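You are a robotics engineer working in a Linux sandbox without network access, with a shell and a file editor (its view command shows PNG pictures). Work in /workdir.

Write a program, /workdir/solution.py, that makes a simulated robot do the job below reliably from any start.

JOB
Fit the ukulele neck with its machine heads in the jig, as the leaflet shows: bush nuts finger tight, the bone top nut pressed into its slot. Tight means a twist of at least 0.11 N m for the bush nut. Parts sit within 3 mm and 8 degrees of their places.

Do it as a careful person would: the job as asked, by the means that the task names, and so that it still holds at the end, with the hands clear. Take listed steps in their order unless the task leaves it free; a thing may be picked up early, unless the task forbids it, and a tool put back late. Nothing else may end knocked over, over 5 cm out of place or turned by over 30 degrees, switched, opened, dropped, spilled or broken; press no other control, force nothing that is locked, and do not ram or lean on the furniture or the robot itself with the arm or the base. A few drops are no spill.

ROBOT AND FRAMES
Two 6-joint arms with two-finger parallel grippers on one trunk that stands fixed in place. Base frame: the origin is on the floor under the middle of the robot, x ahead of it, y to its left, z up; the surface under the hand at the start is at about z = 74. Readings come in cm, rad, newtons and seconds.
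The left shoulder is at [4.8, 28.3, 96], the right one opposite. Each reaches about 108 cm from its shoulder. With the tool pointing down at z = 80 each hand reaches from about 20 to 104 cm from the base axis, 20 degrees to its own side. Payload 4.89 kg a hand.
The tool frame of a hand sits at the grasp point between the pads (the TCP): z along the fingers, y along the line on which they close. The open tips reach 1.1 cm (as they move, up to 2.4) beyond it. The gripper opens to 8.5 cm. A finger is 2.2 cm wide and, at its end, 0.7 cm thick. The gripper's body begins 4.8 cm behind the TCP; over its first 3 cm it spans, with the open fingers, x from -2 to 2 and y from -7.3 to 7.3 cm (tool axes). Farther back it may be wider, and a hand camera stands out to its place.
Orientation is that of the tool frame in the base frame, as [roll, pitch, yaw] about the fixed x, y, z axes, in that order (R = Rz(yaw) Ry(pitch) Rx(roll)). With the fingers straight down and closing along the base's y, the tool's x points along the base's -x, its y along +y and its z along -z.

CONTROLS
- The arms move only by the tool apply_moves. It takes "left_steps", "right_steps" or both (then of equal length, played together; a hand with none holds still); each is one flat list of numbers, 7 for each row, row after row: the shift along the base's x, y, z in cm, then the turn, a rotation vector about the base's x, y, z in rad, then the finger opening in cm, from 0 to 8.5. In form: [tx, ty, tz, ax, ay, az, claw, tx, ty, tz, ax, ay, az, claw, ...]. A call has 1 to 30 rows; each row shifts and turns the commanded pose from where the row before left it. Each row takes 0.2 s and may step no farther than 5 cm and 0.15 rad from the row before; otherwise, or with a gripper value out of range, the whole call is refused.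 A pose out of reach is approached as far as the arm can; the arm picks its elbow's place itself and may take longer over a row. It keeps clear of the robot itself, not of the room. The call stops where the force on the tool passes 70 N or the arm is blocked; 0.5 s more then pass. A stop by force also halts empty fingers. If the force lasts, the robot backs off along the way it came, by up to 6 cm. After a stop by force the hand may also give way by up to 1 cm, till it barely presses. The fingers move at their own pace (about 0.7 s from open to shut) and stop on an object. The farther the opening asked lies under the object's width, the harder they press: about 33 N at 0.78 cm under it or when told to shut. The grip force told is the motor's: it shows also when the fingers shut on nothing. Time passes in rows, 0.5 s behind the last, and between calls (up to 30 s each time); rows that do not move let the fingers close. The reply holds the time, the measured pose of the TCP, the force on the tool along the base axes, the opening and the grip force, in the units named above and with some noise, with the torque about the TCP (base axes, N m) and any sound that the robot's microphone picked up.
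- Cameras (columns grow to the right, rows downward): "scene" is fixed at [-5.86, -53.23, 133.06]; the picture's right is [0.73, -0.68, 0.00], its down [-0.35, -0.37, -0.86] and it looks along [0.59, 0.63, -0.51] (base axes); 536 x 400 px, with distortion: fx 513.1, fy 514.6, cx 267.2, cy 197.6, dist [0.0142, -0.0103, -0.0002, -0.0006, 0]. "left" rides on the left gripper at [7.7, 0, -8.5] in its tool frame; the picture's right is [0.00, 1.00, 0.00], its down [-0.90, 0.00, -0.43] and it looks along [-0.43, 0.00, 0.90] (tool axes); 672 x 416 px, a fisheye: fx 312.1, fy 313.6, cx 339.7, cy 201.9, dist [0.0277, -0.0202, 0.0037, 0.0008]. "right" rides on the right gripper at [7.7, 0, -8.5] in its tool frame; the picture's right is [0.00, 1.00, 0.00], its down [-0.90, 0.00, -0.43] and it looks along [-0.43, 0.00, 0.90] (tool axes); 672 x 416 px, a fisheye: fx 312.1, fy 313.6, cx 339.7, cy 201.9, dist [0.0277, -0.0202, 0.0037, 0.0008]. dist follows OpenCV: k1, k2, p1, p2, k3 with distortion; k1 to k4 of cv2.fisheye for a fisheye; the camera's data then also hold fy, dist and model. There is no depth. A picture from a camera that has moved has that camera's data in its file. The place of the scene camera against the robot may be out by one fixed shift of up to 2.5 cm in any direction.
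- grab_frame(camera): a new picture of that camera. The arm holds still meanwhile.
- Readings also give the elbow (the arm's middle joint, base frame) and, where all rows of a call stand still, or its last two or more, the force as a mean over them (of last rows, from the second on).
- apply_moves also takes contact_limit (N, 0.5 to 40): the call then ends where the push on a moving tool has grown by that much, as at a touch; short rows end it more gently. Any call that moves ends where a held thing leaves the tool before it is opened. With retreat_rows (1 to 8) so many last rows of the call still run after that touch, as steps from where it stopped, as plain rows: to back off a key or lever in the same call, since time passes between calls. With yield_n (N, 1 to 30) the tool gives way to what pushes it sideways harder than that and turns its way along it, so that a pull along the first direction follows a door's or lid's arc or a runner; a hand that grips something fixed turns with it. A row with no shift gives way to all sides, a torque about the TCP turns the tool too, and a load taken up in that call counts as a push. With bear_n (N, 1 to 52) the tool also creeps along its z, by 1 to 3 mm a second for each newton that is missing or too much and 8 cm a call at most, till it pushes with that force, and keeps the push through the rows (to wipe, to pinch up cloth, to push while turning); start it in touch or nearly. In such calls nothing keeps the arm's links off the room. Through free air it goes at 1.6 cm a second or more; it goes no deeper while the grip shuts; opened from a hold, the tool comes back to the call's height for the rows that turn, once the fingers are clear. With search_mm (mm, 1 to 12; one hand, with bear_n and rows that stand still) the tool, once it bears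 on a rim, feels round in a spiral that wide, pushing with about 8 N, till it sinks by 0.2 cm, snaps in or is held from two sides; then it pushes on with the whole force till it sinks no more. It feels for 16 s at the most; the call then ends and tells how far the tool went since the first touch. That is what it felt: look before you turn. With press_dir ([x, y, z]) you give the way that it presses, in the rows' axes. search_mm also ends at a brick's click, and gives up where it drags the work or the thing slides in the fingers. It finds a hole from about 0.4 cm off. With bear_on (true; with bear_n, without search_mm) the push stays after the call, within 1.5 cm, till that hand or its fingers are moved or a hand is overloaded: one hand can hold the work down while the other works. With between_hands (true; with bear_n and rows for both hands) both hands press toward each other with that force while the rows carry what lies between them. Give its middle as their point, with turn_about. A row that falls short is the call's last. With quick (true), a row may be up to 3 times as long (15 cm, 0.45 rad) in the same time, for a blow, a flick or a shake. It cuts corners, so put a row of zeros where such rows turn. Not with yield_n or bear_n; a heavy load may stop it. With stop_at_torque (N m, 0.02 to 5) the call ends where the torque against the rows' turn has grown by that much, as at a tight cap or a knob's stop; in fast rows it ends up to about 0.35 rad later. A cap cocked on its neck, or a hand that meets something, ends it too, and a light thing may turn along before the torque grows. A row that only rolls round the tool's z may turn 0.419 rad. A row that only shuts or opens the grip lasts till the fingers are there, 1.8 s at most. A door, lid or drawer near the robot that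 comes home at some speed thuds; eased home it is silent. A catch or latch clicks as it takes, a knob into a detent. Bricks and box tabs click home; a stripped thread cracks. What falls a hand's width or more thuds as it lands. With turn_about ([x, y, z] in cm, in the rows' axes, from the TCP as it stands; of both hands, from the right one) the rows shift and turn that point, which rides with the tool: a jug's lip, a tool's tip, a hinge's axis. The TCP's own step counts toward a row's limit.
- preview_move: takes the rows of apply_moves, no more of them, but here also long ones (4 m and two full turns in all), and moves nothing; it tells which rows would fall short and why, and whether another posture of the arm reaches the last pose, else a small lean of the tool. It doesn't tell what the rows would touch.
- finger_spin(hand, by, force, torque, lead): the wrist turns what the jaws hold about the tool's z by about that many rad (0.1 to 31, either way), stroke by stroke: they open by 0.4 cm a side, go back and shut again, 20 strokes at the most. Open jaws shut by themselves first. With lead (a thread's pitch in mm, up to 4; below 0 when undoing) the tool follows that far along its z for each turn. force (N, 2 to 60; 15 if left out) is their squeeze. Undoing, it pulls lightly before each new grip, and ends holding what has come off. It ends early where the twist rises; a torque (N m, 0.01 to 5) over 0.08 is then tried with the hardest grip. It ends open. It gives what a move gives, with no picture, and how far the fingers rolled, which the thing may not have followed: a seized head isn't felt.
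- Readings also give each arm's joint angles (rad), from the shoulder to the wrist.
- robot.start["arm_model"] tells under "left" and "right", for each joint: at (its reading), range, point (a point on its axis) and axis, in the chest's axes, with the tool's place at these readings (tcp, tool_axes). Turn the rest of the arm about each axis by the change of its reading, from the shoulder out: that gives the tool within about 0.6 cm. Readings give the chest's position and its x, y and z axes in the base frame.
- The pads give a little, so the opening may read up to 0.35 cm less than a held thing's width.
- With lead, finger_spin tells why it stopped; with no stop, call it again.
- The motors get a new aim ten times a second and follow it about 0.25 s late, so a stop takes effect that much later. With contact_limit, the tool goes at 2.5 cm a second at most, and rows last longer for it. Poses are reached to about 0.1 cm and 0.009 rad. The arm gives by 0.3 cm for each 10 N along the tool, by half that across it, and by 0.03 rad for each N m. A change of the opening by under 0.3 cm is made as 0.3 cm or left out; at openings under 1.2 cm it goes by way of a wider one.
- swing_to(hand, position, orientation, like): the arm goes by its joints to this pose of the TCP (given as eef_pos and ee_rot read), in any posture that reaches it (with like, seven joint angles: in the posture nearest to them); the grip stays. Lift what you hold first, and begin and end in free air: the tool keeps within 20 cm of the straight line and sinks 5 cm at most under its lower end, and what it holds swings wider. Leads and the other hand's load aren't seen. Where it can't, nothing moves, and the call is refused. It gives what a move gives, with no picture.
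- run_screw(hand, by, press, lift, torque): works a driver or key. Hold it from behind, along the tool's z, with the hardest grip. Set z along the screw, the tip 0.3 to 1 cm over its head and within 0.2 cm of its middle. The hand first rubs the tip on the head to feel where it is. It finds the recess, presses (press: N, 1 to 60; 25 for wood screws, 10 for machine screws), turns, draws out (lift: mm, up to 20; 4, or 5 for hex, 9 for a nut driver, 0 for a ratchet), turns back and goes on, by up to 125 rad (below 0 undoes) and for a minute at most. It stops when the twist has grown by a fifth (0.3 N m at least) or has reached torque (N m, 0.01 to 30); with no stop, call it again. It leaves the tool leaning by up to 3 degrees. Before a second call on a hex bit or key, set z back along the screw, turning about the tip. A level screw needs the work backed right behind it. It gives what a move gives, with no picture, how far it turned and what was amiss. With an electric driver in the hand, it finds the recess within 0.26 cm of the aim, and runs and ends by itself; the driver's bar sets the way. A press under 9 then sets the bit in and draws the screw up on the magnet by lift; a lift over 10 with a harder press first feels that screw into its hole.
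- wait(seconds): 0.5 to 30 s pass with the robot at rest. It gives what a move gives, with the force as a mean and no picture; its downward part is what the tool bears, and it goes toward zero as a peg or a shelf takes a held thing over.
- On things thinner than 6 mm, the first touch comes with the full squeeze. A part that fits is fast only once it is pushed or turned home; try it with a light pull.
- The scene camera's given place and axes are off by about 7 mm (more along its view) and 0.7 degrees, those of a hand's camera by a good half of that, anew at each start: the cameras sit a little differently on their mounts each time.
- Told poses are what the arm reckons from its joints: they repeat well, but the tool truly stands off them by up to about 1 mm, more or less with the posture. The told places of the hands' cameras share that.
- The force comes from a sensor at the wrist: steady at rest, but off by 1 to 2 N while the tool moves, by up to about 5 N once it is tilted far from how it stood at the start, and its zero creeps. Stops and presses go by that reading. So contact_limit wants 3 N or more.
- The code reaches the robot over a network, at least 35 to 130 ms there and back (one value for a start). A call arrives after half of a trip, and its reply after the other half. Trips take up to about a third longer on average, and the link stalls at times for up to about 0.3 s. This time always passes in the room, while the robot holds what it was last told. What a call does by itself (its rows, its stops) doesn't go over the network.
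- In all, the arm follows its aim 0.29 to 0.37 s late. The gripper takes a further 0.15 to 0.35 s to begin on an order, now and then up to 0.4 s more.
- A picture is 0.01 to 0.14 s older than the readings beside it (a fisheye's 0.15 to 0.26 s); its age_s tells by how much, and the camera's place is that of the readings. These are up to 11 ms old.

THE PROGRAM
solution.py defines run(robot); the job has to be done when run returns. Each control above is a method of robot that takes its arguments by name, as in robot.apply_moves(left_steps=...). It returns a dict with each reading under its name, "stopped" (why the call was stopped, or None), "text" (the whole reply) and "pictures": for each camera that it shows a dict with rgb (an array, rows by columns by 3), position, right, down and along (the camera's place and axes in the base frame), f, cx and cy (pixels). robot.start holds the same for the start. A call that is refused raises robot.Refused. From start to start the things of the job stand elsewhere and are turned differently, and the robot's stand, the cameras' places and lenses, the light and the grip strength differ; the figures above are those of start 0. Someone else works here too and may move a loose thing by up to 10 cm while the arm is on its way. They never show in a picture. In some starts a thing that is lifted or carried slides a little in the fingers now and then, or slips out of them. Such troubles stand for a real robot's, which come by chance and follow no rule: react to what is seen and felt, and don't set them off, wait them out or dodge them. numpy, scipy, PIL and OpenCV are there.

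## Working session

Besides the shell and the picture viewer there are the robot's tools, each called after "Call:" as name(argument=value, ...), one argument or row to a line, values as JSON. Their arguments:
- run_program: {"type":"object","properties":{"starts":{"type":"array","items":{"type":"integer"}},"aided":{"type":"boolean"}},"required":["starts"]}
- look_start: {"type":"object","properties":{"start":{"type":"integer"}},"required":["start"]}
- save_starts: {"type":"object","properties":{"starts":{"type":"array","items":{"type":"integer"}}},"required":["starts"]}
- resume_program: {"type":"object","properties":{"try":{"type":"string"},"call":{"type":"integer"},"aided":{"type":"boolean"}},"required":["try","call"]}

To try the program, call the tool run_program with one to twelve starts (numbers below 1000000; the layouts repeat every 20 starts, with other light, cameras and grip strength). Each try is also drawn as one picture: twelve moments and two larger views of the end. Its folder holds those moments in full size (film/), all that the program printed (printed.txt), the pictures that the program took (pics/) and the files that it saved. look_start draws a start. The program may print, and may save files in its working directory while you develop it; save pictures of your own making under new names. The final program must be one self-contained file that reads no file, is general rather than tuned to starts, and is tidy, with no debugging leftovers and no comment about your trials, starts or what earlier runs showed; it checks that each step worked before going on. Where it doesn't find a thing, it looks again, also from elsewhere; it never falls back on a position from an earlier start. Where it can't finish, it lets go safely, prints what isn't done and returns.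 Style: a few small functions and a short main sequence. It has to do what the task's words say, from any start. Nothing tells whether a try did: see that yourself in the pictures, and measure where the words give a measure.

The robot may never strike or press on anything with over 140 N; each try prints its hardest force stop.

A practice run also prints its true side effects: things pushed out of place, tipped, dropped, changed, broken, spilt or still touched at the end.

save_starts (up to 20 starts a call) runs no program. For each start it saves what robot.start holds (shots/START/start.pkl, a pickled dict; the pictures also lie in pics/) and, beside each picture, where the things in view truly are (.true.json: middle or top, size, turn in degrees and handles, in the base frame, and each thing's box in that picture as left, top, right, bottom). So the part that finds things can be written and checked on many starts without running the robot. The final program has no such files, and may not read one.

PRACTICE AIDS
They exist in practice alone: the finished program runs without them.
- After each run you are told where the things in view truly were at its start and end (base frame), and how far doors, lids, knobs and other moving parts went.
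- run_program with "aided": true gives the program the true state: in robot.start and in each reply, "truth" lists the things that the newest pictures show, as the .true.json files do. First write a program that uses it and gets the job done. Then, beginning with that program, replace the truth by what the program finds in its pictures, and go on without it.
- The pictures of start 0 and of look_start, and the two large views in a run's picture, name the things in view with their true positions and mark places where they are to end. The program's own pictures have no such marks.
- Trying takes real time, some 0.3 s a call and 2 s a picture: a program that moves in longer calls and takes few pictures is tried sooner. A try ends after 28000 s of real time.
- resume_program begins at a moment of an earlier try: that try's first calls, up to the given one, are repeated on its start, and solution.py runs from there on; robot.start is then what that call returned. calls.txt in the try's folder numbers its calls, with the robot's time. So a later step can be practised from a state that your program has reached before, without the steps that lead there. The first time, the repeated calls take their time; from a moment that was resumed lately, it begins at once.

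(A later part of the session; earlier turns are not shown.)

Call:
run_program(
  starts=[180,183,184,185,187,189,195,197],
  aided=true,
)

```text
start 180: the program ran to its end; ended at 1757 s after 863 calls; force stops 0; side effects: none; picture: runs/048_start180/film.png
truly, at the start (base frame, cm): ukulele neck middle [41.0, -5.2, 76.7], turned -90.0 degrees; machine head middle [60.1, 23.1, 76.3], turned 54.0 degrees; bush washer middle [53.3, -7.5, 75.7], turned -90.0 degrees; machine head middle [52.2, 16.7, 76.3], turned -58.0 degrees; bush washer middle [53.3, -11.7, 75.7], turned -90.0 degrees; machine head middle [50.1, 26.0, 76.3], turned 55.0 degrees; bush washer middle [53.3, -15.9, 75.7], turned -90.0 degrees; machine head middle [49.7, 0.7, 76.3], turned -60.0 degrees; bush washer middle [53.3, -20.1, 75.7], turned -90.0 degrees; bush nut middle [34.4, -1.8, 74.4], turned -151.0 degrees; bush nut middle [35.4, 2.8, 74.4], turned -4.0 degrees; bush nut middle [48.7, 11.0, 74.4], turned -80.0 degrees; bush nut middle [52.0, -4.2, 74.9], turned -76.0 degrees; bone top nut middle [57.0, -30.0, 74.5], turned -153.0 degrees; address label middle [58.8, 34.0, 81.5], turned -90.0 degrees; label feeder middle [63.1, 34.0, 77.7], turned -90.0 degrees
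truly, at the end (base frame, cm): ukulele neck middle [64.1, -5.3, 77.5], turned -90.0 degrees; machine head middle [60.5, 7.2, 77.5], turned 90.0 degrees; bush washer middle [62.0, 7.0, 77.8], turned 60.0 degrees; machine head middle [60.5, 12.4, 77.5], turned 90.0 degrees; bush washer middle [66.2, 7.0, 77.8], turned -121.0 degrees; machine head middle [67.6, 6.8, 77.5], turned -90.0 degrees; bush washer middle [62.0, 12.2, 77.8], turned 63.0 degrees; machine head middle [67.6, 12.0, 77.5], turned -90.0 degrees; bush washer middle [66.1, 12.2, 77.8], turned 114.0 degrees; bush nut middle [66.1, 7.0, 78.9], turned 180.0 degrees; bush nut middle [61.9, 7.0, 78.9], turned 120.0 degrees; bush nut middle [61.9, 12.2, 78.9], turned -180.0 degrees; bush nut middle [66.1, 12.2, 78.9], turned -120.0 degrees; bone top nut middle [64.1, 3.2, 78.6], turned 90.0 degrees; blue mailer right outer wall middle [48.2, 50.3, 74.1], turned to -0.0 degrees (shut 90.0, open 0.0); new board middle [52.5, -50.0, 75.2], turned -90.0 degrees
truly, parts that move: blue mailer right outer wall turns from 90 (shut) to 0 (open) degrees: -0 at the start, -0 to -0 on the way, -0 at the end; blue mailer right wall top turns from 90 (shut) to 0 (open) degrees: -0 at the start, -0 to -0 on the way, -0 at the end; blue mailer right inner wall turns from 90 (shut) to 0 (open) degrees: -0 at the start, -0 to -0 on the way, -0 at the end; blue mailer right front ear turns from 90 (shut) to 0 (open) degrees: -0 at the start, -0 to -0 on the way, -0 at the end
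Done: machine heads into the jig
Done: neck onto the posts
Trying again: stopped in row 3 (left hand): the held thing left the tool; the commanded pose is now the measured one
Trying again: stopped in row 3 (left hand): the held thing left the tool; the commanded pose is now the measured one
Trying again: stopped in row 3 (left hand): the held thing left the tool; the commanded pose is now the measured one
Done: washers onto the posts
Done: bush nuts onto the posts
Done: bone nut into its slot

start 183: the program ran to its end; ended at 1570 s after 744 calls; force stops 0; side effects: none; picture: runs/048_start183/film.png
truly, at the start (base frame, cm): ukulele neck middle [45.9, 1.3, 76.7], turned -90.0 degrees; machine head middle [52.1, 26.8, 76.3], turned -169.0 degrees; bush washer middle [58.3, -2.5, 75.7], turned -90.0 degrees; machine head middle [62.1, 22.5, 76.3], turned -161.0 degrees; bush washer middle [58.3, -6.7, 75.7], turned -90.0 degrees; machine head middle [53.5, 6.2, 76.3], turned -163.0 degrees; bush washer middle [58.3, -10.9, 75.7], turned -90.0 degrees; machine head middle [60.4, 8.8, 76.3], turned 138.0 degrees; bush washer middle [58.3, -15.1, 75.7], turned -90.0 degrees; bush nut middle [52.0, -10.7, 74.8], turned -85.0 degrees; bush nut middle [62.4, -23.5, 74.4], turned -167.0 degrees; bush nut middle [61.7, 2.4, 74.4], turned -44.0 degrees; bush nut middle [50.1, -24.3, 74.4], turned 161.0 degrees; bone top nut middle [40.0, 3.1, 74.5], turned 12.0 degrees; back plate middle [67.0, -43.0, 74.8], turned -90.0 degrees; new board middle [57.5, -45.0, 75.2], turned -90.0 degrees
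truly, at the end (base frame, cm): ukulele neck middle [68.9, -0.2, 77.5], turned -90.0 degrees; machine head middle [65.5, 17.4, 77.5], turned 90.0 degrees; bush washer middle [71.1, 17.2, 77.8], turned -122.0 degrees; machine head middle [72.6, 17.0, 77.5], turned -90.0 degrees; bush washer middle [66.9, 12.0, 77.8], turned -120.0 degrees; machine head middle [65.5, 12.2, 77.5], turned 90.0 degrees; bush washer middle [66.9, 17.2, 77.8], turned -122.0 degrees; machine head middle [72.5, 11.8, 77.5], turned -90.0 degrees; bush washer middle [71.1, 12.0, 77.8], turned -118.0 degrees; bush nut middle [71.1, 17.2, 78.9], turned 60.0 degrees; bush nut middle [71.1, 12.0, 78.9], turned -60.0 degrees; bush nut middle [66.9, 17.2, 78.9], turned 120.0 degrees; bush nut middle [66.9, 12.0, 78.9], turned 180.0 degrees; bone top nut middle [69.0, 8.3, 78.6], turned -90.0 degrees; new board middle [57.5, -45.0, 75.2], turned -90.0 degrees; phaser pedal middle [60.0, -61.0, 78.3], turned -90.0 degrees
truly, parts that move: blue mailer right front ear turns from 90 (shut) to 0 (open) degrees: -0 at the start, -0 to -0 on the way, -0 at the end; blue mailer right inner wall turns from 90 (shut) to 0 (open) degrees: -0 at the start, -0 to -0 on the way, -0 at the end; blue mailer right outer wall turns from 90 (shut) to 0 (open) degrees: -0 at the start, -0 to -0 on the way, -0 at the end
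Done: machine heads into the jig
Done: neck onto the posts
Done: washers onto the posts
Trying again: a bush nut isn't where it was last seen
Done: bush nuts onto the posts
Done: bone nut into its slot

start 184: the program ran to its end; ended at 1297 s after 595 calls; force stops 0; side effects: none; picture: runs/048_start184/film.png
truly, at the start (base frame, cm): ukulele neck middle [51.0, 4.8, 76.7], turned -90.0 degrees; machine head middle [64.6, 28.7, 76.3], turned -73.0 degrees; bush washer middle [61.6, 4.5, 75.7], turned -88.0 degrees; machine head middle [59.6, 22.6, 76.3], turned 63.0 degrees; bush washer middle [61.8, 0.3, 75.7], turned -88.0 degrees; machine head middle [48.3, 30.4, 76.3], turned 51.0 degrees; bush washer middle [61.9, -3.9, 75.7], turned -88.0 degrees; machine head middle [55.6, 33.8, 76.3], turned -45.0 degrees; bush washer middle [62.1, -8.1, 75.7], turned -88.0 degrees; bush nut middle [44.5, 2.8, 74.4], turned -85.0 degrees; bush nut middle [62.3, 10.1, 74.4], turned -7.0 degrees; bush nut middle [60.4, 17.6, 74.4], turned 71.0 degrees; bush nut middle [59.6, -19.7, 74.4], turned -177.0 degrees; bone top nut middle [67.0, -22.0, 74.6], turned 151.0 degrees; address label middle [68.8, 44.0, 81.5], turned -90.0 degrees; new board middle [62.5, -40.0, 75.2], turned -90.0 degrees
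truly, at the end (base frame, cm): ukulele neck middle [74.0, 4.8, 77.5], turned -90.0 degrees; machine head middle [77.5, 22.0, 77.5], turned -90.0 degrees; bush washer middle [76.1, 17.0, 77.8], turned 58.0 degrees; machine head middle [70.5, 22.3, 77.5], turned 90.0 degrees; bush washer middle [76.1, 22.2, 77.8], turned -120.0 degrees; machine head middle [70.5, 17.1, 77.5], turned 90.0 degrees; bush washer middle [71.9, 17.0, 77.8], turned -117.0 degrees; machine head middle [77.5, 16.8, 77.5], turned -90.0 degrees; bush washer middle [71.9, 22.2, 77.8], turned -119.0 degrees; bush nut middle [76.1, 17.0, 78.9], turned -119.0 degrees; bush nut middle [76.1, 22.2, 78.9], turned 1.0 degrees; bush nut middle [71.9, 22.2, 78.9], turned -60.0 degrees; bush nut middle [71.9, 17.0, 78.9], turned 60.0 degrees; bone top nut middle [74.0, 13.3, 78.6], turned 90.0 degrees; blue mailer right front ear middle [50.3, 61.3, 74.1], turned to -0.0 degrees (shut 90.0, open 0.0); blue mailer right inner wall middle [58.2, 53.9, 74.1], turned to -0.0 degrees (shut 90.0, open 0.0)
truly, parts that move: blue mailer right front ear turns from 90 (shut) to 0 (open) degrees: -0 at the start, -0 to -0 on the way, -0 at the end; blue mailer right inner wall turns from 90 (shut) to 0 (open) degrees: -0 at the start, -0 to -0 on the way, -0 at the end
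Done: machine heads into the jig
Done: neck onto the posts
Done: washers onto the posts
Done: bush nuts onto the posts
Done: bone nut into its slot

start 185: the simulator could not run this start; take another

start 187: the program ran to its end; ended at 1173 s after 544 calls; force stops 0; side effects: none; picture: runs/048_start187/film.png
truly, at the start (base frame, cm): ukulele neck middle [46.0, -5.2, 76.7], turned -90.0 degrees; machine head middle [69.3, 22.4, 76.3], turned -103.0 degrees; bush washer middle [58.3, -7.5, 75.7], turned -90.0 degrees; machine head middle [50.4, 19.9, 76.3], turned -139.0 degrees; bush washer middle [58.3, -11.7, 75.7], turned -90.0 degrees; machine head middle [53.9, 0.9, 76.3], turned -17.0 degrees; bush washer middle [58.3, -15.9, 75.7], turned -90.0 degrees; machine head middle [60.1, 6.7, 76.3], turned 179.0 degrees; bush washer middle [58.3, -20.1, 75.7], turned -90.0 degrees; bush nut middle [58.8, 0.9, 74.4], turned 20.0 degrees; bush nut middle [64.9, -29.9, 74.4], turned -68.0 degrees; bush nut middle [62.0, -10.5, 74.4], turned 74.0 degrees; bush nut middle [59.7, -2.8, 74.4], turned 167.0 degrees; bone top nut middle [52.6, -16.0, 75.3], turned 76.0 degrees; fittings board middle [56.5, -16.5, 74.8], turned -90.0 degrees; address label middle [63.8, 34.0, 81.5], turned -90.0 degrees
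truly, at the end (base frame, cm): ukulele neck middle [69.0, -5.3, 77.5], turned -90.0 degrees; machine head middle [72.6, 12.0, 77.5], turned -90.0 degrees; bush washer middle [66.9, 7.0, 77.8], turned -126.0 degrees; machine head middle [72.6, 6.8, 77.5], turned -90.0 degrees; bush washer middle [71.2, 7.0, 77.8], turned -120.0 degrees; machine head middle [65.5, 12.3, 77.5], turned 90.0 degrees; bush washer middle [71.1, 12.1, 77.8], turned -119.0 degrees; machine head middle [65.5, 7.1, 77.5], turned 90.0 degrees; bush washer middle [66.9, 12.1, 77.8], turned -117.0 degrees; bush nut middle [71.1, 7.0, 78.9], turned 180.0 degrees; bush nut middle [71.1, 12.2, 78.9], turned -180.0 degrees; bush nut middle [66.9, 7.0, 78.9], turned -150.0 degrees; bush nut middle [66.9, 12.2, 78.9], turned 60.0 degrees; bone top nut middle [69.0, 3.2, 78.6], turned -90.0 degrees; blue mailer right front ear middle [45.3, 51.3, 74.1], turned to -0.0 degrees (shut 90.0, open 0.0); blue mailer right outer wall middle [53.2, 50.2, 74.1], turned to -0.0 degrees (shut 90.0, open 0.0)
truly, parts that move: blue mailer right front ear turns from 90 (shut) to 0 (open) degrees: -0 at the start, -0 to -0 on the way, -0 at the end; blue mailer right outer wall turns from 90 (shut) to 0 (open) degrees: -0 at the start, -0 to -0 on the way, -0 at the end; blue mailer right inner wall turns from 90 (shut) to 0 (open) degrees: -0 at the start, -0 to -0 on the way, -0 at the end; blue mailer right wall top turns from 90 (shut) to 0 (open) degrees: -0 at the start, -0 to -0 on the way, -0 at the end
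Done: machine heads into the jig
Done: neck onto the posts
Done: washers onto the posts
Done: bush nuts onto the posts
Done: bone nut into its slot

start 189: the program ran to its end; ended at 3135 s after 1626 calls; force stops 1, the hardest at 76 N; side effects: none; picture: runs/048_start189/film.png
truly, at the start (base frame, cm): ukulele neck middle [44.4, 4.8, 76.7], turned -86.0 degrees; machine head middle [63.4, 31.3, 76.3], turned -96.0 degrees; bush washer middle [58.3, 2.5, 75.7], turned -90.0 degrees; machine head middle [53.6, 16.0, 76.3], turned -125.0 degrees; bush washer middle [58.3, -1.7, 75.7], turned -90.0 degrees; machine head middle [52.6, 30.4, 76.3], turned 166.0 degrees; bush washer middle [58.3, -5.9, 75.7], turned -90.0 degrees; machine head middle [56.7, 9.7, 76.3], turned -94.0 degrees; bush washer middle [58.3, -10.1, 75.7], turned -90.0 degrees; bush nut middle [61.8, 1.5, 74.4], turned -52.0 degrees; bush nut middle [59.9, 18.1, 74.4], turned -145.0 degrees; bush nut middle [52.2, -17.0, 74.9], turned -77.0 degrees; bush nut middle [62.1, -13.5, 74.4], turned -39.0 degrees; bone top nut middle [53.1, -13.9, 75.3], turned -95.0 degrees; address label middle [63.8, 44.0, 81.5], turned -90.0 degrees; label feeder middle [68.1, 44.0, 77.7], turned -90.0 degrees
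truly, at the end (base frame, cm): ukulele neck middle [61.8, 24.2, 79.8], turned 61.0 degrees; machine head middle [52.7, 14.9, 76.8], turned 94.0 degrees; bush washer middle [55.3, 8.2, 76.7], turned 37.0 degrees; machine head middle [58.4, 11.4, 76.6], turned -152.0 degrees; bush washer middle [54.0, 14.6, 77.8], turned 49.0 degrees; machine head middle [50.4, 10.9, 76.4], turned 73.0 degrees; bush washer middle [57.8, 12.6, 77.7], turned 20.0 degrees; machine head middle [56.6, 7.6, 76.4], turned -112.0 degrees; bush washer middle [51.6, 10.3, 76.8], turned 41.0 degrees; bush nut middle [55.2, 8.1, 77.8], turned 118.0 degrees; bush nut middle [57.7, 12.5, 78.2], turned -61.0 degrees; bush nut middle [51.6, 10.2, 77.8], turned -108.0 degrees; bush nut middle [54.0, 14.6, 78.3], turned -50.0 degrees; bone top nut middle [57.7, 14.5, 78.2], turned 67.0 degrees; phaser pedal middle [60.0, -56.0, 78.3], turned -90.0 degrees; address label middle [63.8, 44.0, 81.5], turned -90.0 degrees
truly, parts that move: blue mailer right inner wall turns from 90 (shut) to 0 (open) degrees: -0 at the start, -0 to -0 on the way, -0 at the end; blue mailer right front ear turns from 90 (shut) to 0 (open) degrees: -0 at the start, -0 to -0 on the way, -0 at the end
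Trying again: stopped in row 12 (left hand): the held thing left the tool; the commanded pose is now the measured one
Done: machine heads into the jig
Done: neck onto the posts
Done: washers onto the posts
Trying again: a bush nut isn't where it was last seen
Done: bush nuts onto the posts
Trying again: stopped in row 9 (left hand): the held thing left the tool; the commanded pose is now the measured one
Trying again: stopped in row 5 (left hand): the force on the tool passed its limit at 76 N (the readings are from after the stop); the commanded pose is now the measured one
Trying again: the neck isn't seen in its place
Trying again: the neck isn't seen in its place
Trying again: the neck isn't seen in its place
Trying again: the neck isn't seen in its place
Trying again: the neck isn't seen in its place
Trying again: the neck isn't seen in its place
Trying again: the neck isn't seen in its place
Trying again: the neck isn't seen in its place
Trying again: the neck isn't seen in its place
Trying again: the neck isn't seen in its place
Trying again: the neck isn't seen in its place
Trying again: the neck isn't seen in its place
Trying again: the neck isn't seen in its place
Trying again: the neck isn't seen in its place
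Trying again: the neck isn't seen in its place
Trying again: the neck isn't seen in its place
Trying again: the neck isn't seen in its place
Trying again: the neck isn't seen in its place
Trying again: the neck isn't seen in its place
Not done: bone nut into its slot

start 195: the program did not end by itself; ended at 464 s after 267 calls; force stops 0; side effects: none; picture: runs/048_start195/film.png
truly, at the start (base frame, cm): ukulele neck middle [49.9, -8.2, 76.8], turned 97.0 degrees; machine head middle [51.7, 29.9, 76.3], turned -65.0 degrees; bush washer middle [63.3, 7.5, 75.7], turned -90.0 degrees; machine head middle [63.8, 43.4, 76.3], turned -15.0 degrees; bush washer middle [63.3, 3.3, 75.7], turned -90.0 degrees; machine head middle [60.3, 26.4, 76.3], turned 115.0 degrees; bush washer middle [63.3, -0.9, 75.7], turned -90.0 degrees; machine head middle [60.2, 15.0, 76.3], turned -104.0 degrees; bush washer middle [63.3, -5.1, 75.7], turned -90.0 degrees; bush nut middle [64.8, -8.9, 75.2], turned 135.0 degrees; bush nut middle [55.8, -15.9, 74.4], turned 110.0 degrees; bush nut middle [67.4, -5.2, 74.4], turned 56.0 degrees; bush nut middle [56.9, -10.7, 74.4], turned 165.0 degrees; bone top nut middle [64.2, -15.1, 74.5], turned -5.0 degrees; address label middle [68.8, 49.0, 81.5], turned -90.0 degrees; label feeder middle [73.1, 49.0, 77.7], turned -90.0 degrees
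truly, at the end (base frame, cm): ukulele neck middle [49.9, -8.2, 76.8], turned 97.0 degrees; machine head middle [48.7, 35.1, 74.8], turned -81.0 degrees; bush washer middle [63.3, 7.5, 75.7], turned -90.0 degrees; machine head middle [70.4, 22.1, 77.5], turned 90.0 degrees; bush washer middle [63.3, 3.3, 75.7], turned -90.0 degrees; machine head middle [77.5, 21.8, 77.5], turned -90.0 degrees; bush washer middle [63.3, -0.9, 75.7], turned -90.0 degrees; machine head middle [70.5, 27.4, 77.5], turned 90.0 degrees; bush washer middle [63.3, -5.1, 75.7], turned -90.0 degrees; bush nut middle [64.8, -8.9, 75.2], turned 135.0 degrees; bush nut middle [55.8, -15.9, 74.4], turned 110.0 degrees; bush nut middle [67.4, -5.2, 74.4], turned 56.0 degrees; bush nut middle [56.9, -10.7, 74.4], turned 165.0 degrees; bone top nut middle [64.2, -15.1, 74.5], turned -5.0 degrees; leaflet middle [99.2, 13.3, 87.3], turned -97.0 degrees; address label middle [68.8, 49.0, 81.5], turned -90.0 degrees
truly, parts that move: blue mailer right inner wall turns from 90 (shut) to 0 (open) degrees: -0 at the start, -0 to -0 on the way, -0 at the end
Trying again: stopped in row 9 (left hand): the held thing left the tool; the commanded pose is now the measured one
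Trying again: a machine head isn't where it was last seen

start 197: the program ran to its end; ended at 1541 s after 704 calls; force stops 0; side effects: none; picture: runs/048_start197/film.png
truly, at the start (base frame, cm): ukulele neck middle [54.3, -4.9, 76.8], turned 170.0 degrees; machine head middle [48.7, 12.8, 76.3], turned -105.0 degrees; bush washer middle [53.3, -2.5, 75.8], turned -90.0 degrees; machine head middle [41.9, 30.1, 76.3], turned -72.0 degrees; bush washer middle [53.3, -6.7, 75.7], turned -90.0 degrees; machine head middle [50.5, 18.8, 76.3], turned 55.0 degrees; bush washer middle [53.3, -10.9, 75.7], turned -90.0 degrees; machine head middle [51.6, 7.1, 76.3], turned -84.0 degrees; bush washer middle [53.3, -15.1, 75.7], turned -90.0 degrees; bush nut middle [56.7, -21.4, 74.4], turned 45.0 degrees; bush nut middle [57.2, -0.5, 74.4], turned 135.0 degrees; bush nut middle [57.4, -14.6, 74.4], turned -116.0 degrees; bush nut middle [41.0, -22.1, 74.4], turned 24.0 degrees; bone top nut middle [50.7, -24.6, 74.3], turned 117.0 degrees; back plate middle [62.0, -43.0, 74.8], turned -90.0 degrees; address label middle [58.8, 39.0, 81.5], turned -90.0 degrees
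truly, at the end (base frame, cm): ukulele neck middle [64.0, -0.3, 77.5], turned -90.0 degrees; machine head middle [60.5, 17.4, 77.5], turned 90.0 degrees; bush washer middle [61.9, 17.1, 77.8], turned -121.0 degrees; machine head middle [67.6, 17.0, 77.5], turned -90.0 degrees; bush washer middle [62.0, 12.0, 77.8], turned -118.0 degrees; machine head middle [67.6, 11.8, 77.5], turned -90.0 degrees; bush washer middle [66.2, 12.0, 77.8], turned 61.0 degrees; machine head middle [60.5, 12.2, 77.5], turned 90.0 degrees; bush washer middle [66.2, 17.2, 77.8], turned -120.0 degrees; bush nut middle [66.1, 17.2, 78.9], turned 20.0 degrees; bush nut middle [61.9, 12.0, 78.9], turned -89.0 degrees; bush nut middle [66.1, 12.0, 78.9], turned 31.0 degrees; bush nut middle [61.9, 17.2, 78.9], turned -60.0 degrees; bone top nut middle [64.0, 8.3, 78.6], turned 90.0 degrees; blue mailer right inner wall middle [48.2, 48.9, 74.1], turned to -0.0 degrees (shut 90.0, open 0.0); blue mailer right wall top middle [48.2, 52.0, 74.1], turned to -0.0 degrees (shut 90.0, open 0.0)
truly, parts that move: blue mailer right inner wall turns from 90 (shut) to 0 (open) degrees: -0 at the start, -0 to -0 on the way, -0 at the end; blue mailer right wall top turns from 90 (shut) to 0 (open) degrees: -0 at the start, -0 to -0 on the way, -0 at the end; blue mailer right outer wall turns from 90 (shut) to 0 (open) degrees: -0 at the start, -0 to -0 on the way, -0 at the end
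Done: machine heads into the jig
Done: neck onto the posts
Done: washers onto the posts
Done: bush nuts onto the posts
Done: bone nut into its slot
```

```bash
cd /workdir && ls && cat an.sh lg.sh build.sh && wc -l src/*.py && ls runs 2>/dev/null | tail -20
```

```text
__pycache__
an.sh
build.sh
ed.py
lg.sh
lint.py
pics
runs
shots
solution.py
src
src_bak1
src_bak2
src_old
start0
tr.py
v
vt.py
#!/bin/bash
# an.sh RUN [from] [to]: the unusual lines of a log
./lg.sh "$@" | grep -v -E "seated|INSPECT|search (inspect|check|camera|survey|locate_neck|fit_neck)|survey|take -> True|check_hold -> True|choose_grasp.*t180.0>,grip[0-9.]*,True\]|take_neck -> None|feel.*> -?0\.[01]" | sed -E 's/\[#[0-9#,]+\] \[[-0-9., ]+\] \[[0-9]+\] [0-9.]+ //; s/(feel [a-z]+) \[.*, (-?[0-9.]+) ?\] [0-9.]+/\1 \2/; s/ [0-9]+s\]/]/' | cut -c1-${W:-170}
#!/bin/bash
# lg.sh RUN [from] [to]: short log
awk -v a=${2:-0} -v b=${3:-99999} '{n=substr($1,2)+0; if(n>=a&&n<=b) print}' runs/$1*/log.txt | sed -E 's/array\(|\)//g; s/ +/ /g; s/\[ /[/g; s/ \]/]/g' | cut -c1-${W:-200}
#!/bin/bash
# build.sh [extra parts]: concatenates the source parts into solution.py
cd /workdir/src; cat p[0-9]_*.py "$@" > ../solution.py; python3 -m py_compile ../solution.py
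    50 src/cal1.py
     7 src/cal2.py
    26 src/cal3.py
    17 src/cal4.py
    56 src/cal5.py
    67 src/collect.py
   101 src/dev.py
    96 src/p1_geom.py
    97 src/p2_models.py
   197 src/p3_view.py
   151 src/p4_hand.py
    56 src/p5_find.py
   195 src/p6_parts.py
   213 src/p7_job.py
   224 src/p8_neck.py
     2 src/t1.py
    17 src/t10.py
    15 src/t11.py
    13 src/t12.py
    14 src/t13.py
     8 src/t14.py
     6 src/t15.py
     8 src/t2.py
    49 src/t3.py
     8 src/t4.py
     7 src/t5.py
    10 src/t6.py
    15 src/t7.py
    15 src/t8.py
     4 src/t9.py
    43 src/v1.py
    43 src/vt.py
    35 src/x0.py
    36 src/x1.py
    14 src/x10.py
    11 src/x11.py
    13 src/x2.py
    19 src/x3.py
    12 src/x4.py
    84 src/x5.py
    24 src/x6.py
    21 src/x7.py
     3 src/x8.py
    13 src/x9.py
  2115 total
039_start52
040_start54
041_start54
042_start46
043_start161
043_start172
043_start173
043_start174
044_start46
045_start46
046_start46
047_start46
048_start180
048_start183
048_start184
048_start185
048_start187
048_start189
048_start195
048_start197
```

```bash
cd /workdir && cat src/p1_geom.py src/p2_models.py src/p3_view.py
```

```text
"""Fits machine heads, neck, washers, bush nuts and bone nut together in the headstock jig.

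Lengths are in cm, angles in rad. Each part is known by an edge model, which is fitted to
pictures of the hand cameras; each camera is first calibrated on its own fingers.
"""
from dataclasses import dataclass
from functools import cached_property, partial
from itertools import chain, product

import cv2
import numpy as np
from scipy import ndimage
from scipy.spatial.transform import Rotation

X, Y, Z = np.eye(3)
PI = np.pi


# ---------------------------------------------------------------- geometry

def turn(vector):
    return Rotation.from_rotvec(vector).as_matrix()


def turn_of(matrix):
    return Rotation.from_matrix(matrix).as_rotvec()


def norm(v):
    return np.linalg.norm(v, axis=-1)


def unit(v):
    return v / (norm(v)[..., None] + 1e-12)


def wrap(angle, period=2 * PI):
    return (angle + period / 2) % period - period / 2


def bearing(v):
    return np.arctan2(v[1], v[0])


def between(a, b):
    """The angle between two unit vectors."""
    return np.arccos(np.clip(a @ b, -1, 1))


def righted(R):
    """The axes R, turned the shortest way until their z points up."""
    return turn(unit(np.cross(R[:, 2], Z)) * between(R[:, 2], Z)) @ R


def at_height(p, z):
    return np.array([p[0], p[1], z])


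def span(half, step):
    return np.arange(-round(half / step), round(half / step) + 1) * step


def circle(count):
    return np.arange(count) * 2 * PI / count


class Pose:
    def __init__(self, p=(0, 0, 0), R=np.eye(3)):
        self.p, self.R = np.array(p, float), np.array(R, float)

    def __call__(self, points):
        return np.asarray(points) @ self.R.T + self.p

    def __mul__(self, other):
        return Pose(self(other.p), self.R @ other.R)

    def __add__(self, shift):
        return Pose(self.p + shift, self.R)

    @property
    def inverse(self):
        return Pose(-self.p @ self.R, self.R.T)

    @property
    def up(self):
        return self.R[:, 2]

    @property
    def yaw(self):
        return bearing(self.R[:, 0])

    @property
    def tilt(self):
        return between(self.up, Z)


# ---------------------------------------------------------------- edge models
# A model is an array with a row for each edge point: place, direction, the normals of the two
# faces that meet there, and when it shows.

ALWAYS, AS_OUTLINE, FACING_UP = range(3)


def line(a, b, n1=Z, n2=Z, gap=0.15, shows=ALWAYS):
    a, b = np.array(a, float), np.array(b, float)
    count = max(1, round(norm(b - a) / gap))
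    return np.array([[*(a + (b - a) * (k + 0.5) / count), *unit(b - a), *n1, *n2, shows]
                     for k in range(count)])


def face(corners, z, gap=0.15, side=1):
    """The rim of a flat figure, seen from above (or from below, with side -1)."""
    points = [at_height(c, z) for c in corners]
    return np.vstack([line(a, b, side * Z, side * Z, gap) for a, b in zip(points, points[1:] + points[:1])])


def prism(corners, low, high, gap=0.15, rims=(0, 1)):
    points = np.array([at_height(c, 0) for c in corners])
    nexts = np.roll(points, -1, 0)
    normals = unit(np.cross(nexts - points, Z))
    edges = []
    for a, b, n, before in zip(points, nexts, normals, np.roll(normals, 1, 0)):
        edges.append(line(a + low * Z, a + high * Z, n, before, gap, AS_OUTLINE if n @ before > 0.7 else ALWAYS))
        for rim in rims:
            z, cap = ((low, -Z), (high, Z))[rim]
            edges.append(line(a + z * Z, b + z * Z, cap, n, gap))
    return np.vstack(edges)


def ring(radius, sides=20, x=0, y=0):
    return [(x + radius * np.cos(a), y + radius * np.sin(a)) for a in circle(sides)]


def box(half_x, half_y, x=0, y=0):
    return [(x + half_x * i, y + half_y * j) for i, j in ((-1, -1), (1, -1), (1, 1), (-1, 1))]


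def moved(model, pose):
    return np.hstack([pose(model[:, :3]), *(model[:, i:i + 3] @ pose.R.T for i in (3, 6, 9)), model[:, 12:]])


def showing(shows, *models):
    model = np.vstack(models)
    model[:, 12] = shows
    return model


def mirror_block(half):
    """A polished block: its sides mirror the table, so that only the upper face stands out."""
    axes = [np.roll(np.eye(3), k, 1) for k in range(3)]
    return showing(FACING_UP, *(moved(face(box(*(half @ R)[:2]), side * (half @ R)[2], side=side), Pose(R=R))
                                for R in axes for side in (1, -1)))


def pillow(radii, stretch):
    """The outline of an ellipsoid that is drawn out along y."""
    rows = []
    for ahead, up in product(circle(24) + PI / 24, span(1.4, 0.2)):
        normal = turn(ahead * Z) @ (np.cos(up), 0, np.sin(up))
        point = radii * normal + stretch * np.sign(normal[1]) * Y
        east, north = unit(np.cross(Z, normal)), unit(Z - normal[2] * normal)
        for along, across in ((east, 0.1 * north), (north, PI / 24 * np.cos(up) * east)):
            rows.append([*point, *unit(along * radii), *(normal + across) / radii, *(normal - across) / radii, AS_OUTLINE])
    return np.array(rows)


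def walls(corners, height_x, height_y):
    """The outline of upright walls; those that face along x and along y differ in height."""
    points = [at_height(c, 0) for c in corners]
    return np.vstack([line(a + h * Z, b + h * Z, Z if h else -Z, unit(np.cross(b - a, Z)), 0.2, AS_OUTLINE)
                      for a, b in zip(points, points[1:] + points[:1])
                      for h in (0, height_x if a[0] == b[0] else height_y)])


# Jig and neck: x runs toward the heel from the middle of the four pockets or holes.
GRID = [np.array([x, y, 0]) for x, y in box(2.6, 2.1)]
JIG = np.vstack([walls(box(1.145, 1.14, x, y)[::-1], 0.7, 0.33) for x, y, _ in GRID] + [walls(box(4.98, 3.98), 0.7, 0.55)])
HEADSTOCK = [(5.99, 2.09), (4.41, 3.5), (-4.55, 3.5), (-5.95, 0), (-4.55, -3.5), (4.41, -3.5), (5.99, -2.09)]
NECK = np.vstack([line((*a, 0), (*b, 0), gap=0.25) for a, b in zip(HEADSTOCK, HEADSTOCK[1:])]
                 + [face(ring(0.495, 20, x, y), 0) for x, y, _ in GRID]
                 + [face(box(0.445, 1.76, 5.49), 0.6, 0.25), face([(6.6, -1.8), (35.6, -2.3), (35.6, 2.3), (6.6, 1.8)], 0.94, 0.3)]
                 + [face(ring(0.257, 12, x), 0.94) for x in (16.5, 20.14, 24.86, 27.58, 31.11)])
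# Machine head: x runs along the key from the middle of its underside.
HEAD = np.vstack([moved(mirror_block(np.array((0.98, 0.98, 0.46))), Pose(0.54 * Z)),
                  prism(ring(0.47), 1.2, 2.9, rims=()), prism(ring(0.28), 3.2, 4.45, rims=(1,)),
                  moved(prism(ring(0.133, 20, -0.66, -0.49), 1.3, 2.6, rims=()), Pose(R=turn(PI / 2 * Y))),
                  moved(pillow(np.array((0.65, 0.6, 0.365)), 0.335), Pose((3.285, -0.49, 0.68)))])
NUT = np.vstack([prism(ring(0.927, 6), -0.44, 0.44), face(ring(0.495), 0.44), face(ring(0.495), -0.44, side=-1)])
WASHER = np.vstack([prism(ring(0.95, 32), -0.1, 0.1, rims=(1,)), face(ring(0.52), 0.1),
                    face(ring(0.95, 32), -0.1, side=-1), face(ring(0.52), -0.1, side=-1)])
BONE = prism(box(0.29, 1.79), -0.55, 0.55)


# ---------------------------------------------------------------- pictures and fitting

def tip_length(width):
    """How far the fingertips reach beyond the TCP at an opening."""
    return 5.7 * np.sqrt(1 - ((width - 1.2) / 11.4) ** 2) - 3.27


# Tints, less that of the table.
BARE, WOODS = (0, 0), [(-0.07, -0.085), (-0.11, -0.17), (-0.2, -0.17)]
GREY, RED, DARK, GREEN = (-0.3, -0.44), (0.13, -0.2), (-0.15, -0.42), (-0.65, -0.15)
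STEEL, BRASS, IVORY = [(-0.27, -0.42)], np.linspace((-0.23, -0.08), (0, 0.3), 8), [(-0.24, -0.35)]


def tints(rgb):
    """Colours without their brightness: log(red / green) and log(green / blue)."""
    return -np.diff(np.log(cv2.GaussianBlur(rgb.astype(np.float32), (0, 0), 0.8) + 4))


def likeness(colours, *wanted, spread=0.07):
    return np.nan_to_num(np.exp(-0.5 * np.min([norm(colours - tint) for tint in wanted], 0) ** 2 / spread ** 2))


def table_tint(pictures):
    """The commonest warm colour in pictures of the table."""
    colours = np.vstack([tints(picture["rgb"])[::3, ::3].reshape(-1, 2) for picture in pictures])
    counts, *bins = np.histogram2d(*colours.T, 80, ((0.15, 0.55), (0.3, 0.7)))
    return [edges[i] for edges, i in zip(bins, np.unravel_index(ndimage.gaussian_filter(counts, 3).argmax(), counts.shape))]


class View:
    """A hand camera's picture, with the poses of camera and tool."""

    def __init__(self, picture, camera, tool=None, width=None, balance=0):
        self.rgb, self.camera, self.tool, self.width, self.balance = picture["rgb"], camera, tool, width, balance
        self.focal = np.array([picture["f"], picture["fy"]])
        self.centre = np.array([picture["cx"], picture["cy"]])
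        self.lens = [*picture["dist"][::-1], 1]
        self.size = np.array(self.rgb.shape[1::-1])
        lab = cv2.cvtColor(self.rgb.astype(np.float32) / 255, cv2.COLOR_RGB2Lab)
        self.image = cv2.GaussianBlur(lab * np.float32([1, 1.3, 1.3]), (0, 0), 0.7)

    def project(self, points):
        q = (points - self.camera.p) @ self.camera.R
        radius = norm(q[..., :2]) + 1e-9
        angle = np.arctan2(radius, q[..., 2])
        return self.centre + self.focal * q[..., :2] * (angle * np.polyval(self.lens, angle ** 2) / radius)[..., None]

    def sample(self, pixels, image=None):
        pixels = pixels.astype(np.float32)
        return cv2.remap(self.image if image is None else image, pixels[..., 0], pixels[..., 1], cv2.INTER_CUBIC)

    def lightness(self, points):
        return self.sample(self.project(points[None]))[0, :, 0]

    def sees(self, points):
        """Which points lie in the picture and not behind the gripper."""
        pixels = self.project(points)
        seen = (pixels > 6).all(-1) & (pixels < self.size - 6).all(-1) & (norm(pixels - self.centre) < 320)
        if self.tool is None:
            return seen
        eye, tip, half = self.tool.inverse(self.camera.p), tip_length(self.width), self.width / 2
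        blocks = np.array([((-1.15, half - 0.04, -9), (1.15, half + 0.8, tip + 0.03)),
                           ((-0.9, half + 0.5, -9), (0.9, half + 1.5, tip - 0.7)),
                           ((-2.1, max(half - 1.5, 0), -9), (2.1, half + 4.5, tip - 3.7)), ((-3.8, 0, -9), (3.8, 7, -6.3))])
        walls = np.float32(np.vstack([blocks, blocks * (1, -1, 1)]) - eye).T[..., None]
        reach = walls / np.float32(self.tool.inverse(points) - eye + 1e-9).T[:, None, None]
        return seen & (reach.min(1).max(0) > np.minimum(reach.max(1).min(0), 1)).all(0)

    def edges(self, model, pose):
        """The model's visible edge points, their pixels and the unit normals in the picture."""
        to_eye = unit(pose.inverse(self.camera.p) - model[:, :3])
        first, second = ((to_eye * model[:, i:i + 3]).sum(1) > 0 for i in (6, 9))
        upward = model[:, 6:9] @ (self.tool.up @ pose.R) < -0.6 if self.tool else True
        model = model[np.choose(model[:, 12].astype(int), (first | second, first ^ second, first & upward))]
        model = model[self.sees(pose(model[:, :3]))]
        points = pose(model[:, :3])
        pixels = self.project(points)
        along = self.project(points + 0.01 * model[:, 3:6] @ pose.R.T) - pixels
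        length = norm(along) * norm(points - self.camera.p) / (0.01 * self.focal[0])
        return points, pixels, unit(along)[:, ::-1] * (1, -1), np.minimum(length, 1)

    def nearest_edge(self, pixels, normals, reach):
        """Along each normal, the offset of the likeliest edge (pixels) and its contrast."""
        steps = span(reach + 1, 0.5)
        across = pixels[:, None] + steps[:, None] * normals[:, None]
        profile = sum(self.sample(across + k * normals[:, None, ::-1] * (1, -1)) for k in (-1, 0, 1)) / 3
        slope = norm(profile[:, 2:] - profile[:, :-2])
        before, here, after = slope[:, :-2], slope[:, 1:-1], slope[:, 2:]
        merit = (here >= np.maximum(before, after)) * np.sqrt(here) * np.exp(-0.5 * (steps[2:-2] / reach) ** 2)
        best = np.arange(len(pixels)), merit.argmax(1)
        fine = 0.25 * (after - before)[best] / (2 * here - before - after + 1e-6)[best]
        return steps[2:-2][best[1]] + np.clip(fine, -0.25, 0.25), here[best] * (merit[best] > 0)

    @cached_property
    def edge_maps(self):
        """For eight directions, how clearly an edge runs across each pixel (0 to 1)."""
        dx, dy = (cv2.Sobel(self.image, -1, *order) / 8 for order in ((1, 0), (0, 1)))
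        xx, xy, yy = ((a * b) @ np.ones(3, np.float32) for a, b in ((dx, dx), (dx, dy), (dy, dy)))
        power = xx + yy + 1e-6
        maps = [(xx * c * c + 2 * xy * c * s + yy * s * s) / power for c, s in np.float32(ring(1, 16)[:8])]
        return np.array([cv2.dilate(m ** 3 * power / (power + CONTRAST ** 2), np.ones((3, 3))) for m in maps])

    @cached_property
    def cues(self):
        """For each pixel: its tint, how unlike table and wood that is, and how far edges run all ways round it."""
        colours = tints(self.rgb) - np.float32(self.balance)
        edges = np.array([cv2.GaussianBlur(m, (0, 0), 6) for m in self.edge_maps])
        busy = (edges + np.roll(edges, 1, 0) + np.roll(edges, -1, 0)).min(0)
        return np.float32(np.dstack([colours, 1 - likeness(colours, BARE, *WOODS), busy]))

    def cues_at(self, points):
        """The cues where the points show, or NaN for those out of sight."""
        cues, seen = np.full((len(points), 4), np.nan, np.float32), self.sees(points)
        column, row = np.rint(self.project(points[seen])).astype(int).T
        cues[seen] = self.cues[row, column]
        return cues


CONTRAST = 3.0
FREE = (1, 1, 1, 0.5, 0.5, 0.5)
LEVEL = (1, 1, 1, 0.001, 0.001, 0.5)


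def fit(model, pose, views, give=FREE, reaches=(4, 3, 2, 2)):
    """Pulls the model onto the edges in the views; `give` is how far each freedom may yield."""
    start = pose
    for reach in reaches:
        rows, offsets, weights = [np.zeros((0, 6))], [[]], [[]]
        for view in views:
            points, pixels, normals, length = view.edges(model, pose)
            if len(points):
                offset, contrast = view.nearest_edge(pixels, normals, reach)
                slope = ((view.project(points[:, None] + 0.01 * np.eye(3)) - pixels[:, None]) * normals[:, None]).sum(-1)
                rows.append(100 * np.hstack([slope, np.cross(points - pose.p, slope)]))
                offsets.append(offset)
                weights.append(length * contrast ** 2 / (contrast ** 2 + CONTRAST ** 2))
        rows, offsets, weights = map(np.concatenate, (rows, offsets, weights))
        stiffness, step = 1 / np.square(give), np.zeros(6)
        drift = np.r_[pose.p - start.p, turn_of(pose.R @ start.R.T)]
        for scale in (reach, reach / 2, reach / 4, reach / 4):
            w = weights / (1 + ((offsets - rows @ step) / scale) ** 2)
            step = np.linalg.solve(rows.T * w @ rows + np.diag(stiffness), rows.T * w @ offsets - stiffness * drift)
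        pose = Pose(pose.p + step[:3], turn(step[3:]) @ pose.R)
    return pose


def match(model, pose, views):
    """The share of the model's visible edges that the views bear out."""
    found, total = 0, 10
    for view in views:
        points, pixels, normals, length = view.edges(model, pose)
        if len(points):
            offset, contrast = view.nearest_edge(pixels, normals, 2)
            found += length @ (np.exp(-0.5 * (offset / 0.8) ** 2) * contrast ** 2 / (contrast ** 2 + CONTRAST ** 2))
            total += length.sum()
    return found / total


def search(model, views, poses, shifts, give=FREE, keep=6):
    """Tries the model in these poses with all the shifts, refines the best and gives (match, pose)."""
    trials = []
    for pose in poses:
        votes, total = np.zeros(len(shifts)), 10
        for view in views:
            _, pixels, normals, length = view.edges(model, pose)
            direction = np.rint(np.arctan2(normals[:, 1], normals[:, 0]) * 8 / PI).astype(int) % 8
            index = direction * view.size.prod() + np.rint(pixels).astype(int) @ (1, view.size[0])
            slides = np.rint(view.project(pose.p + shifts) - view.project(pose.p)).astype(int) @ (1, view.size[0])
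            votes += view.edge_maps.take(slides[:, None] + index, mode="clip") @ length
            total += length.sum()
        trials.append((votes.max() / total, pose + shifts[votes.argmax()]))
    trials.sort(key=lambda trial: -trial[0])
    poses = [fit(model, pose, views, give) for _, pose in trials[:keep]]
    return max(((match(model, pose, views), pose) for pose in poses), key=lambda trial: trial[0])


def shifts(half_xy, step, heights=(0,)):
    return np.array(list(product(span(half_xy, step), span(half_xy, step), heights)))


FINGERS = np.vstack([line(np.multiply(a, (1, side, 1)), np.multiply(b, (1, side, 1)), X, X, 0.1) for side in (1, -1)
                     for a, b in (((1.087, 4.40, 0.818), (1.087, 4.86, 0.818)),
                                  ((0.75, 4.272, 1.120), (-0.75, 4.272, 1.112)),
                                  ((-1.096, 4.272, 0.6), (-1.078, 4.272, -2.4)),
                                  ((1.088, 4.429, 0.6), (1.106, 4.429, -2.4)),
                                  ((1.088, 4.942, 0.6), (1.106, 4.942, -2.4)),
                                  ((1.107, 4.48, -2.623), (1.107, 4.87, -2.623)))])


def camera_mount(pictures, told):
    """The camera's true pose on the tool, from where the open fingers show in its pictures."""
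    view = View(dict(pictures[0], rgb=np.median([p["rgb"] for p in pictures], 0)), told)
    guesses = [Pose(p) for p in shifts(1.2, 0.3, span(1.2, 0.3))]
    _, fingers = search(FINGERS, [view], guesses, shifts(0.14, 0.07), (1, 1, 1, 0.02, 0.02, 0.02), 12)
    return fit(FINGERS, fingers, [view], (1, 1, 1, 0.1, 0.1, 0.1), (2, 2, 2)).inverse * told
```

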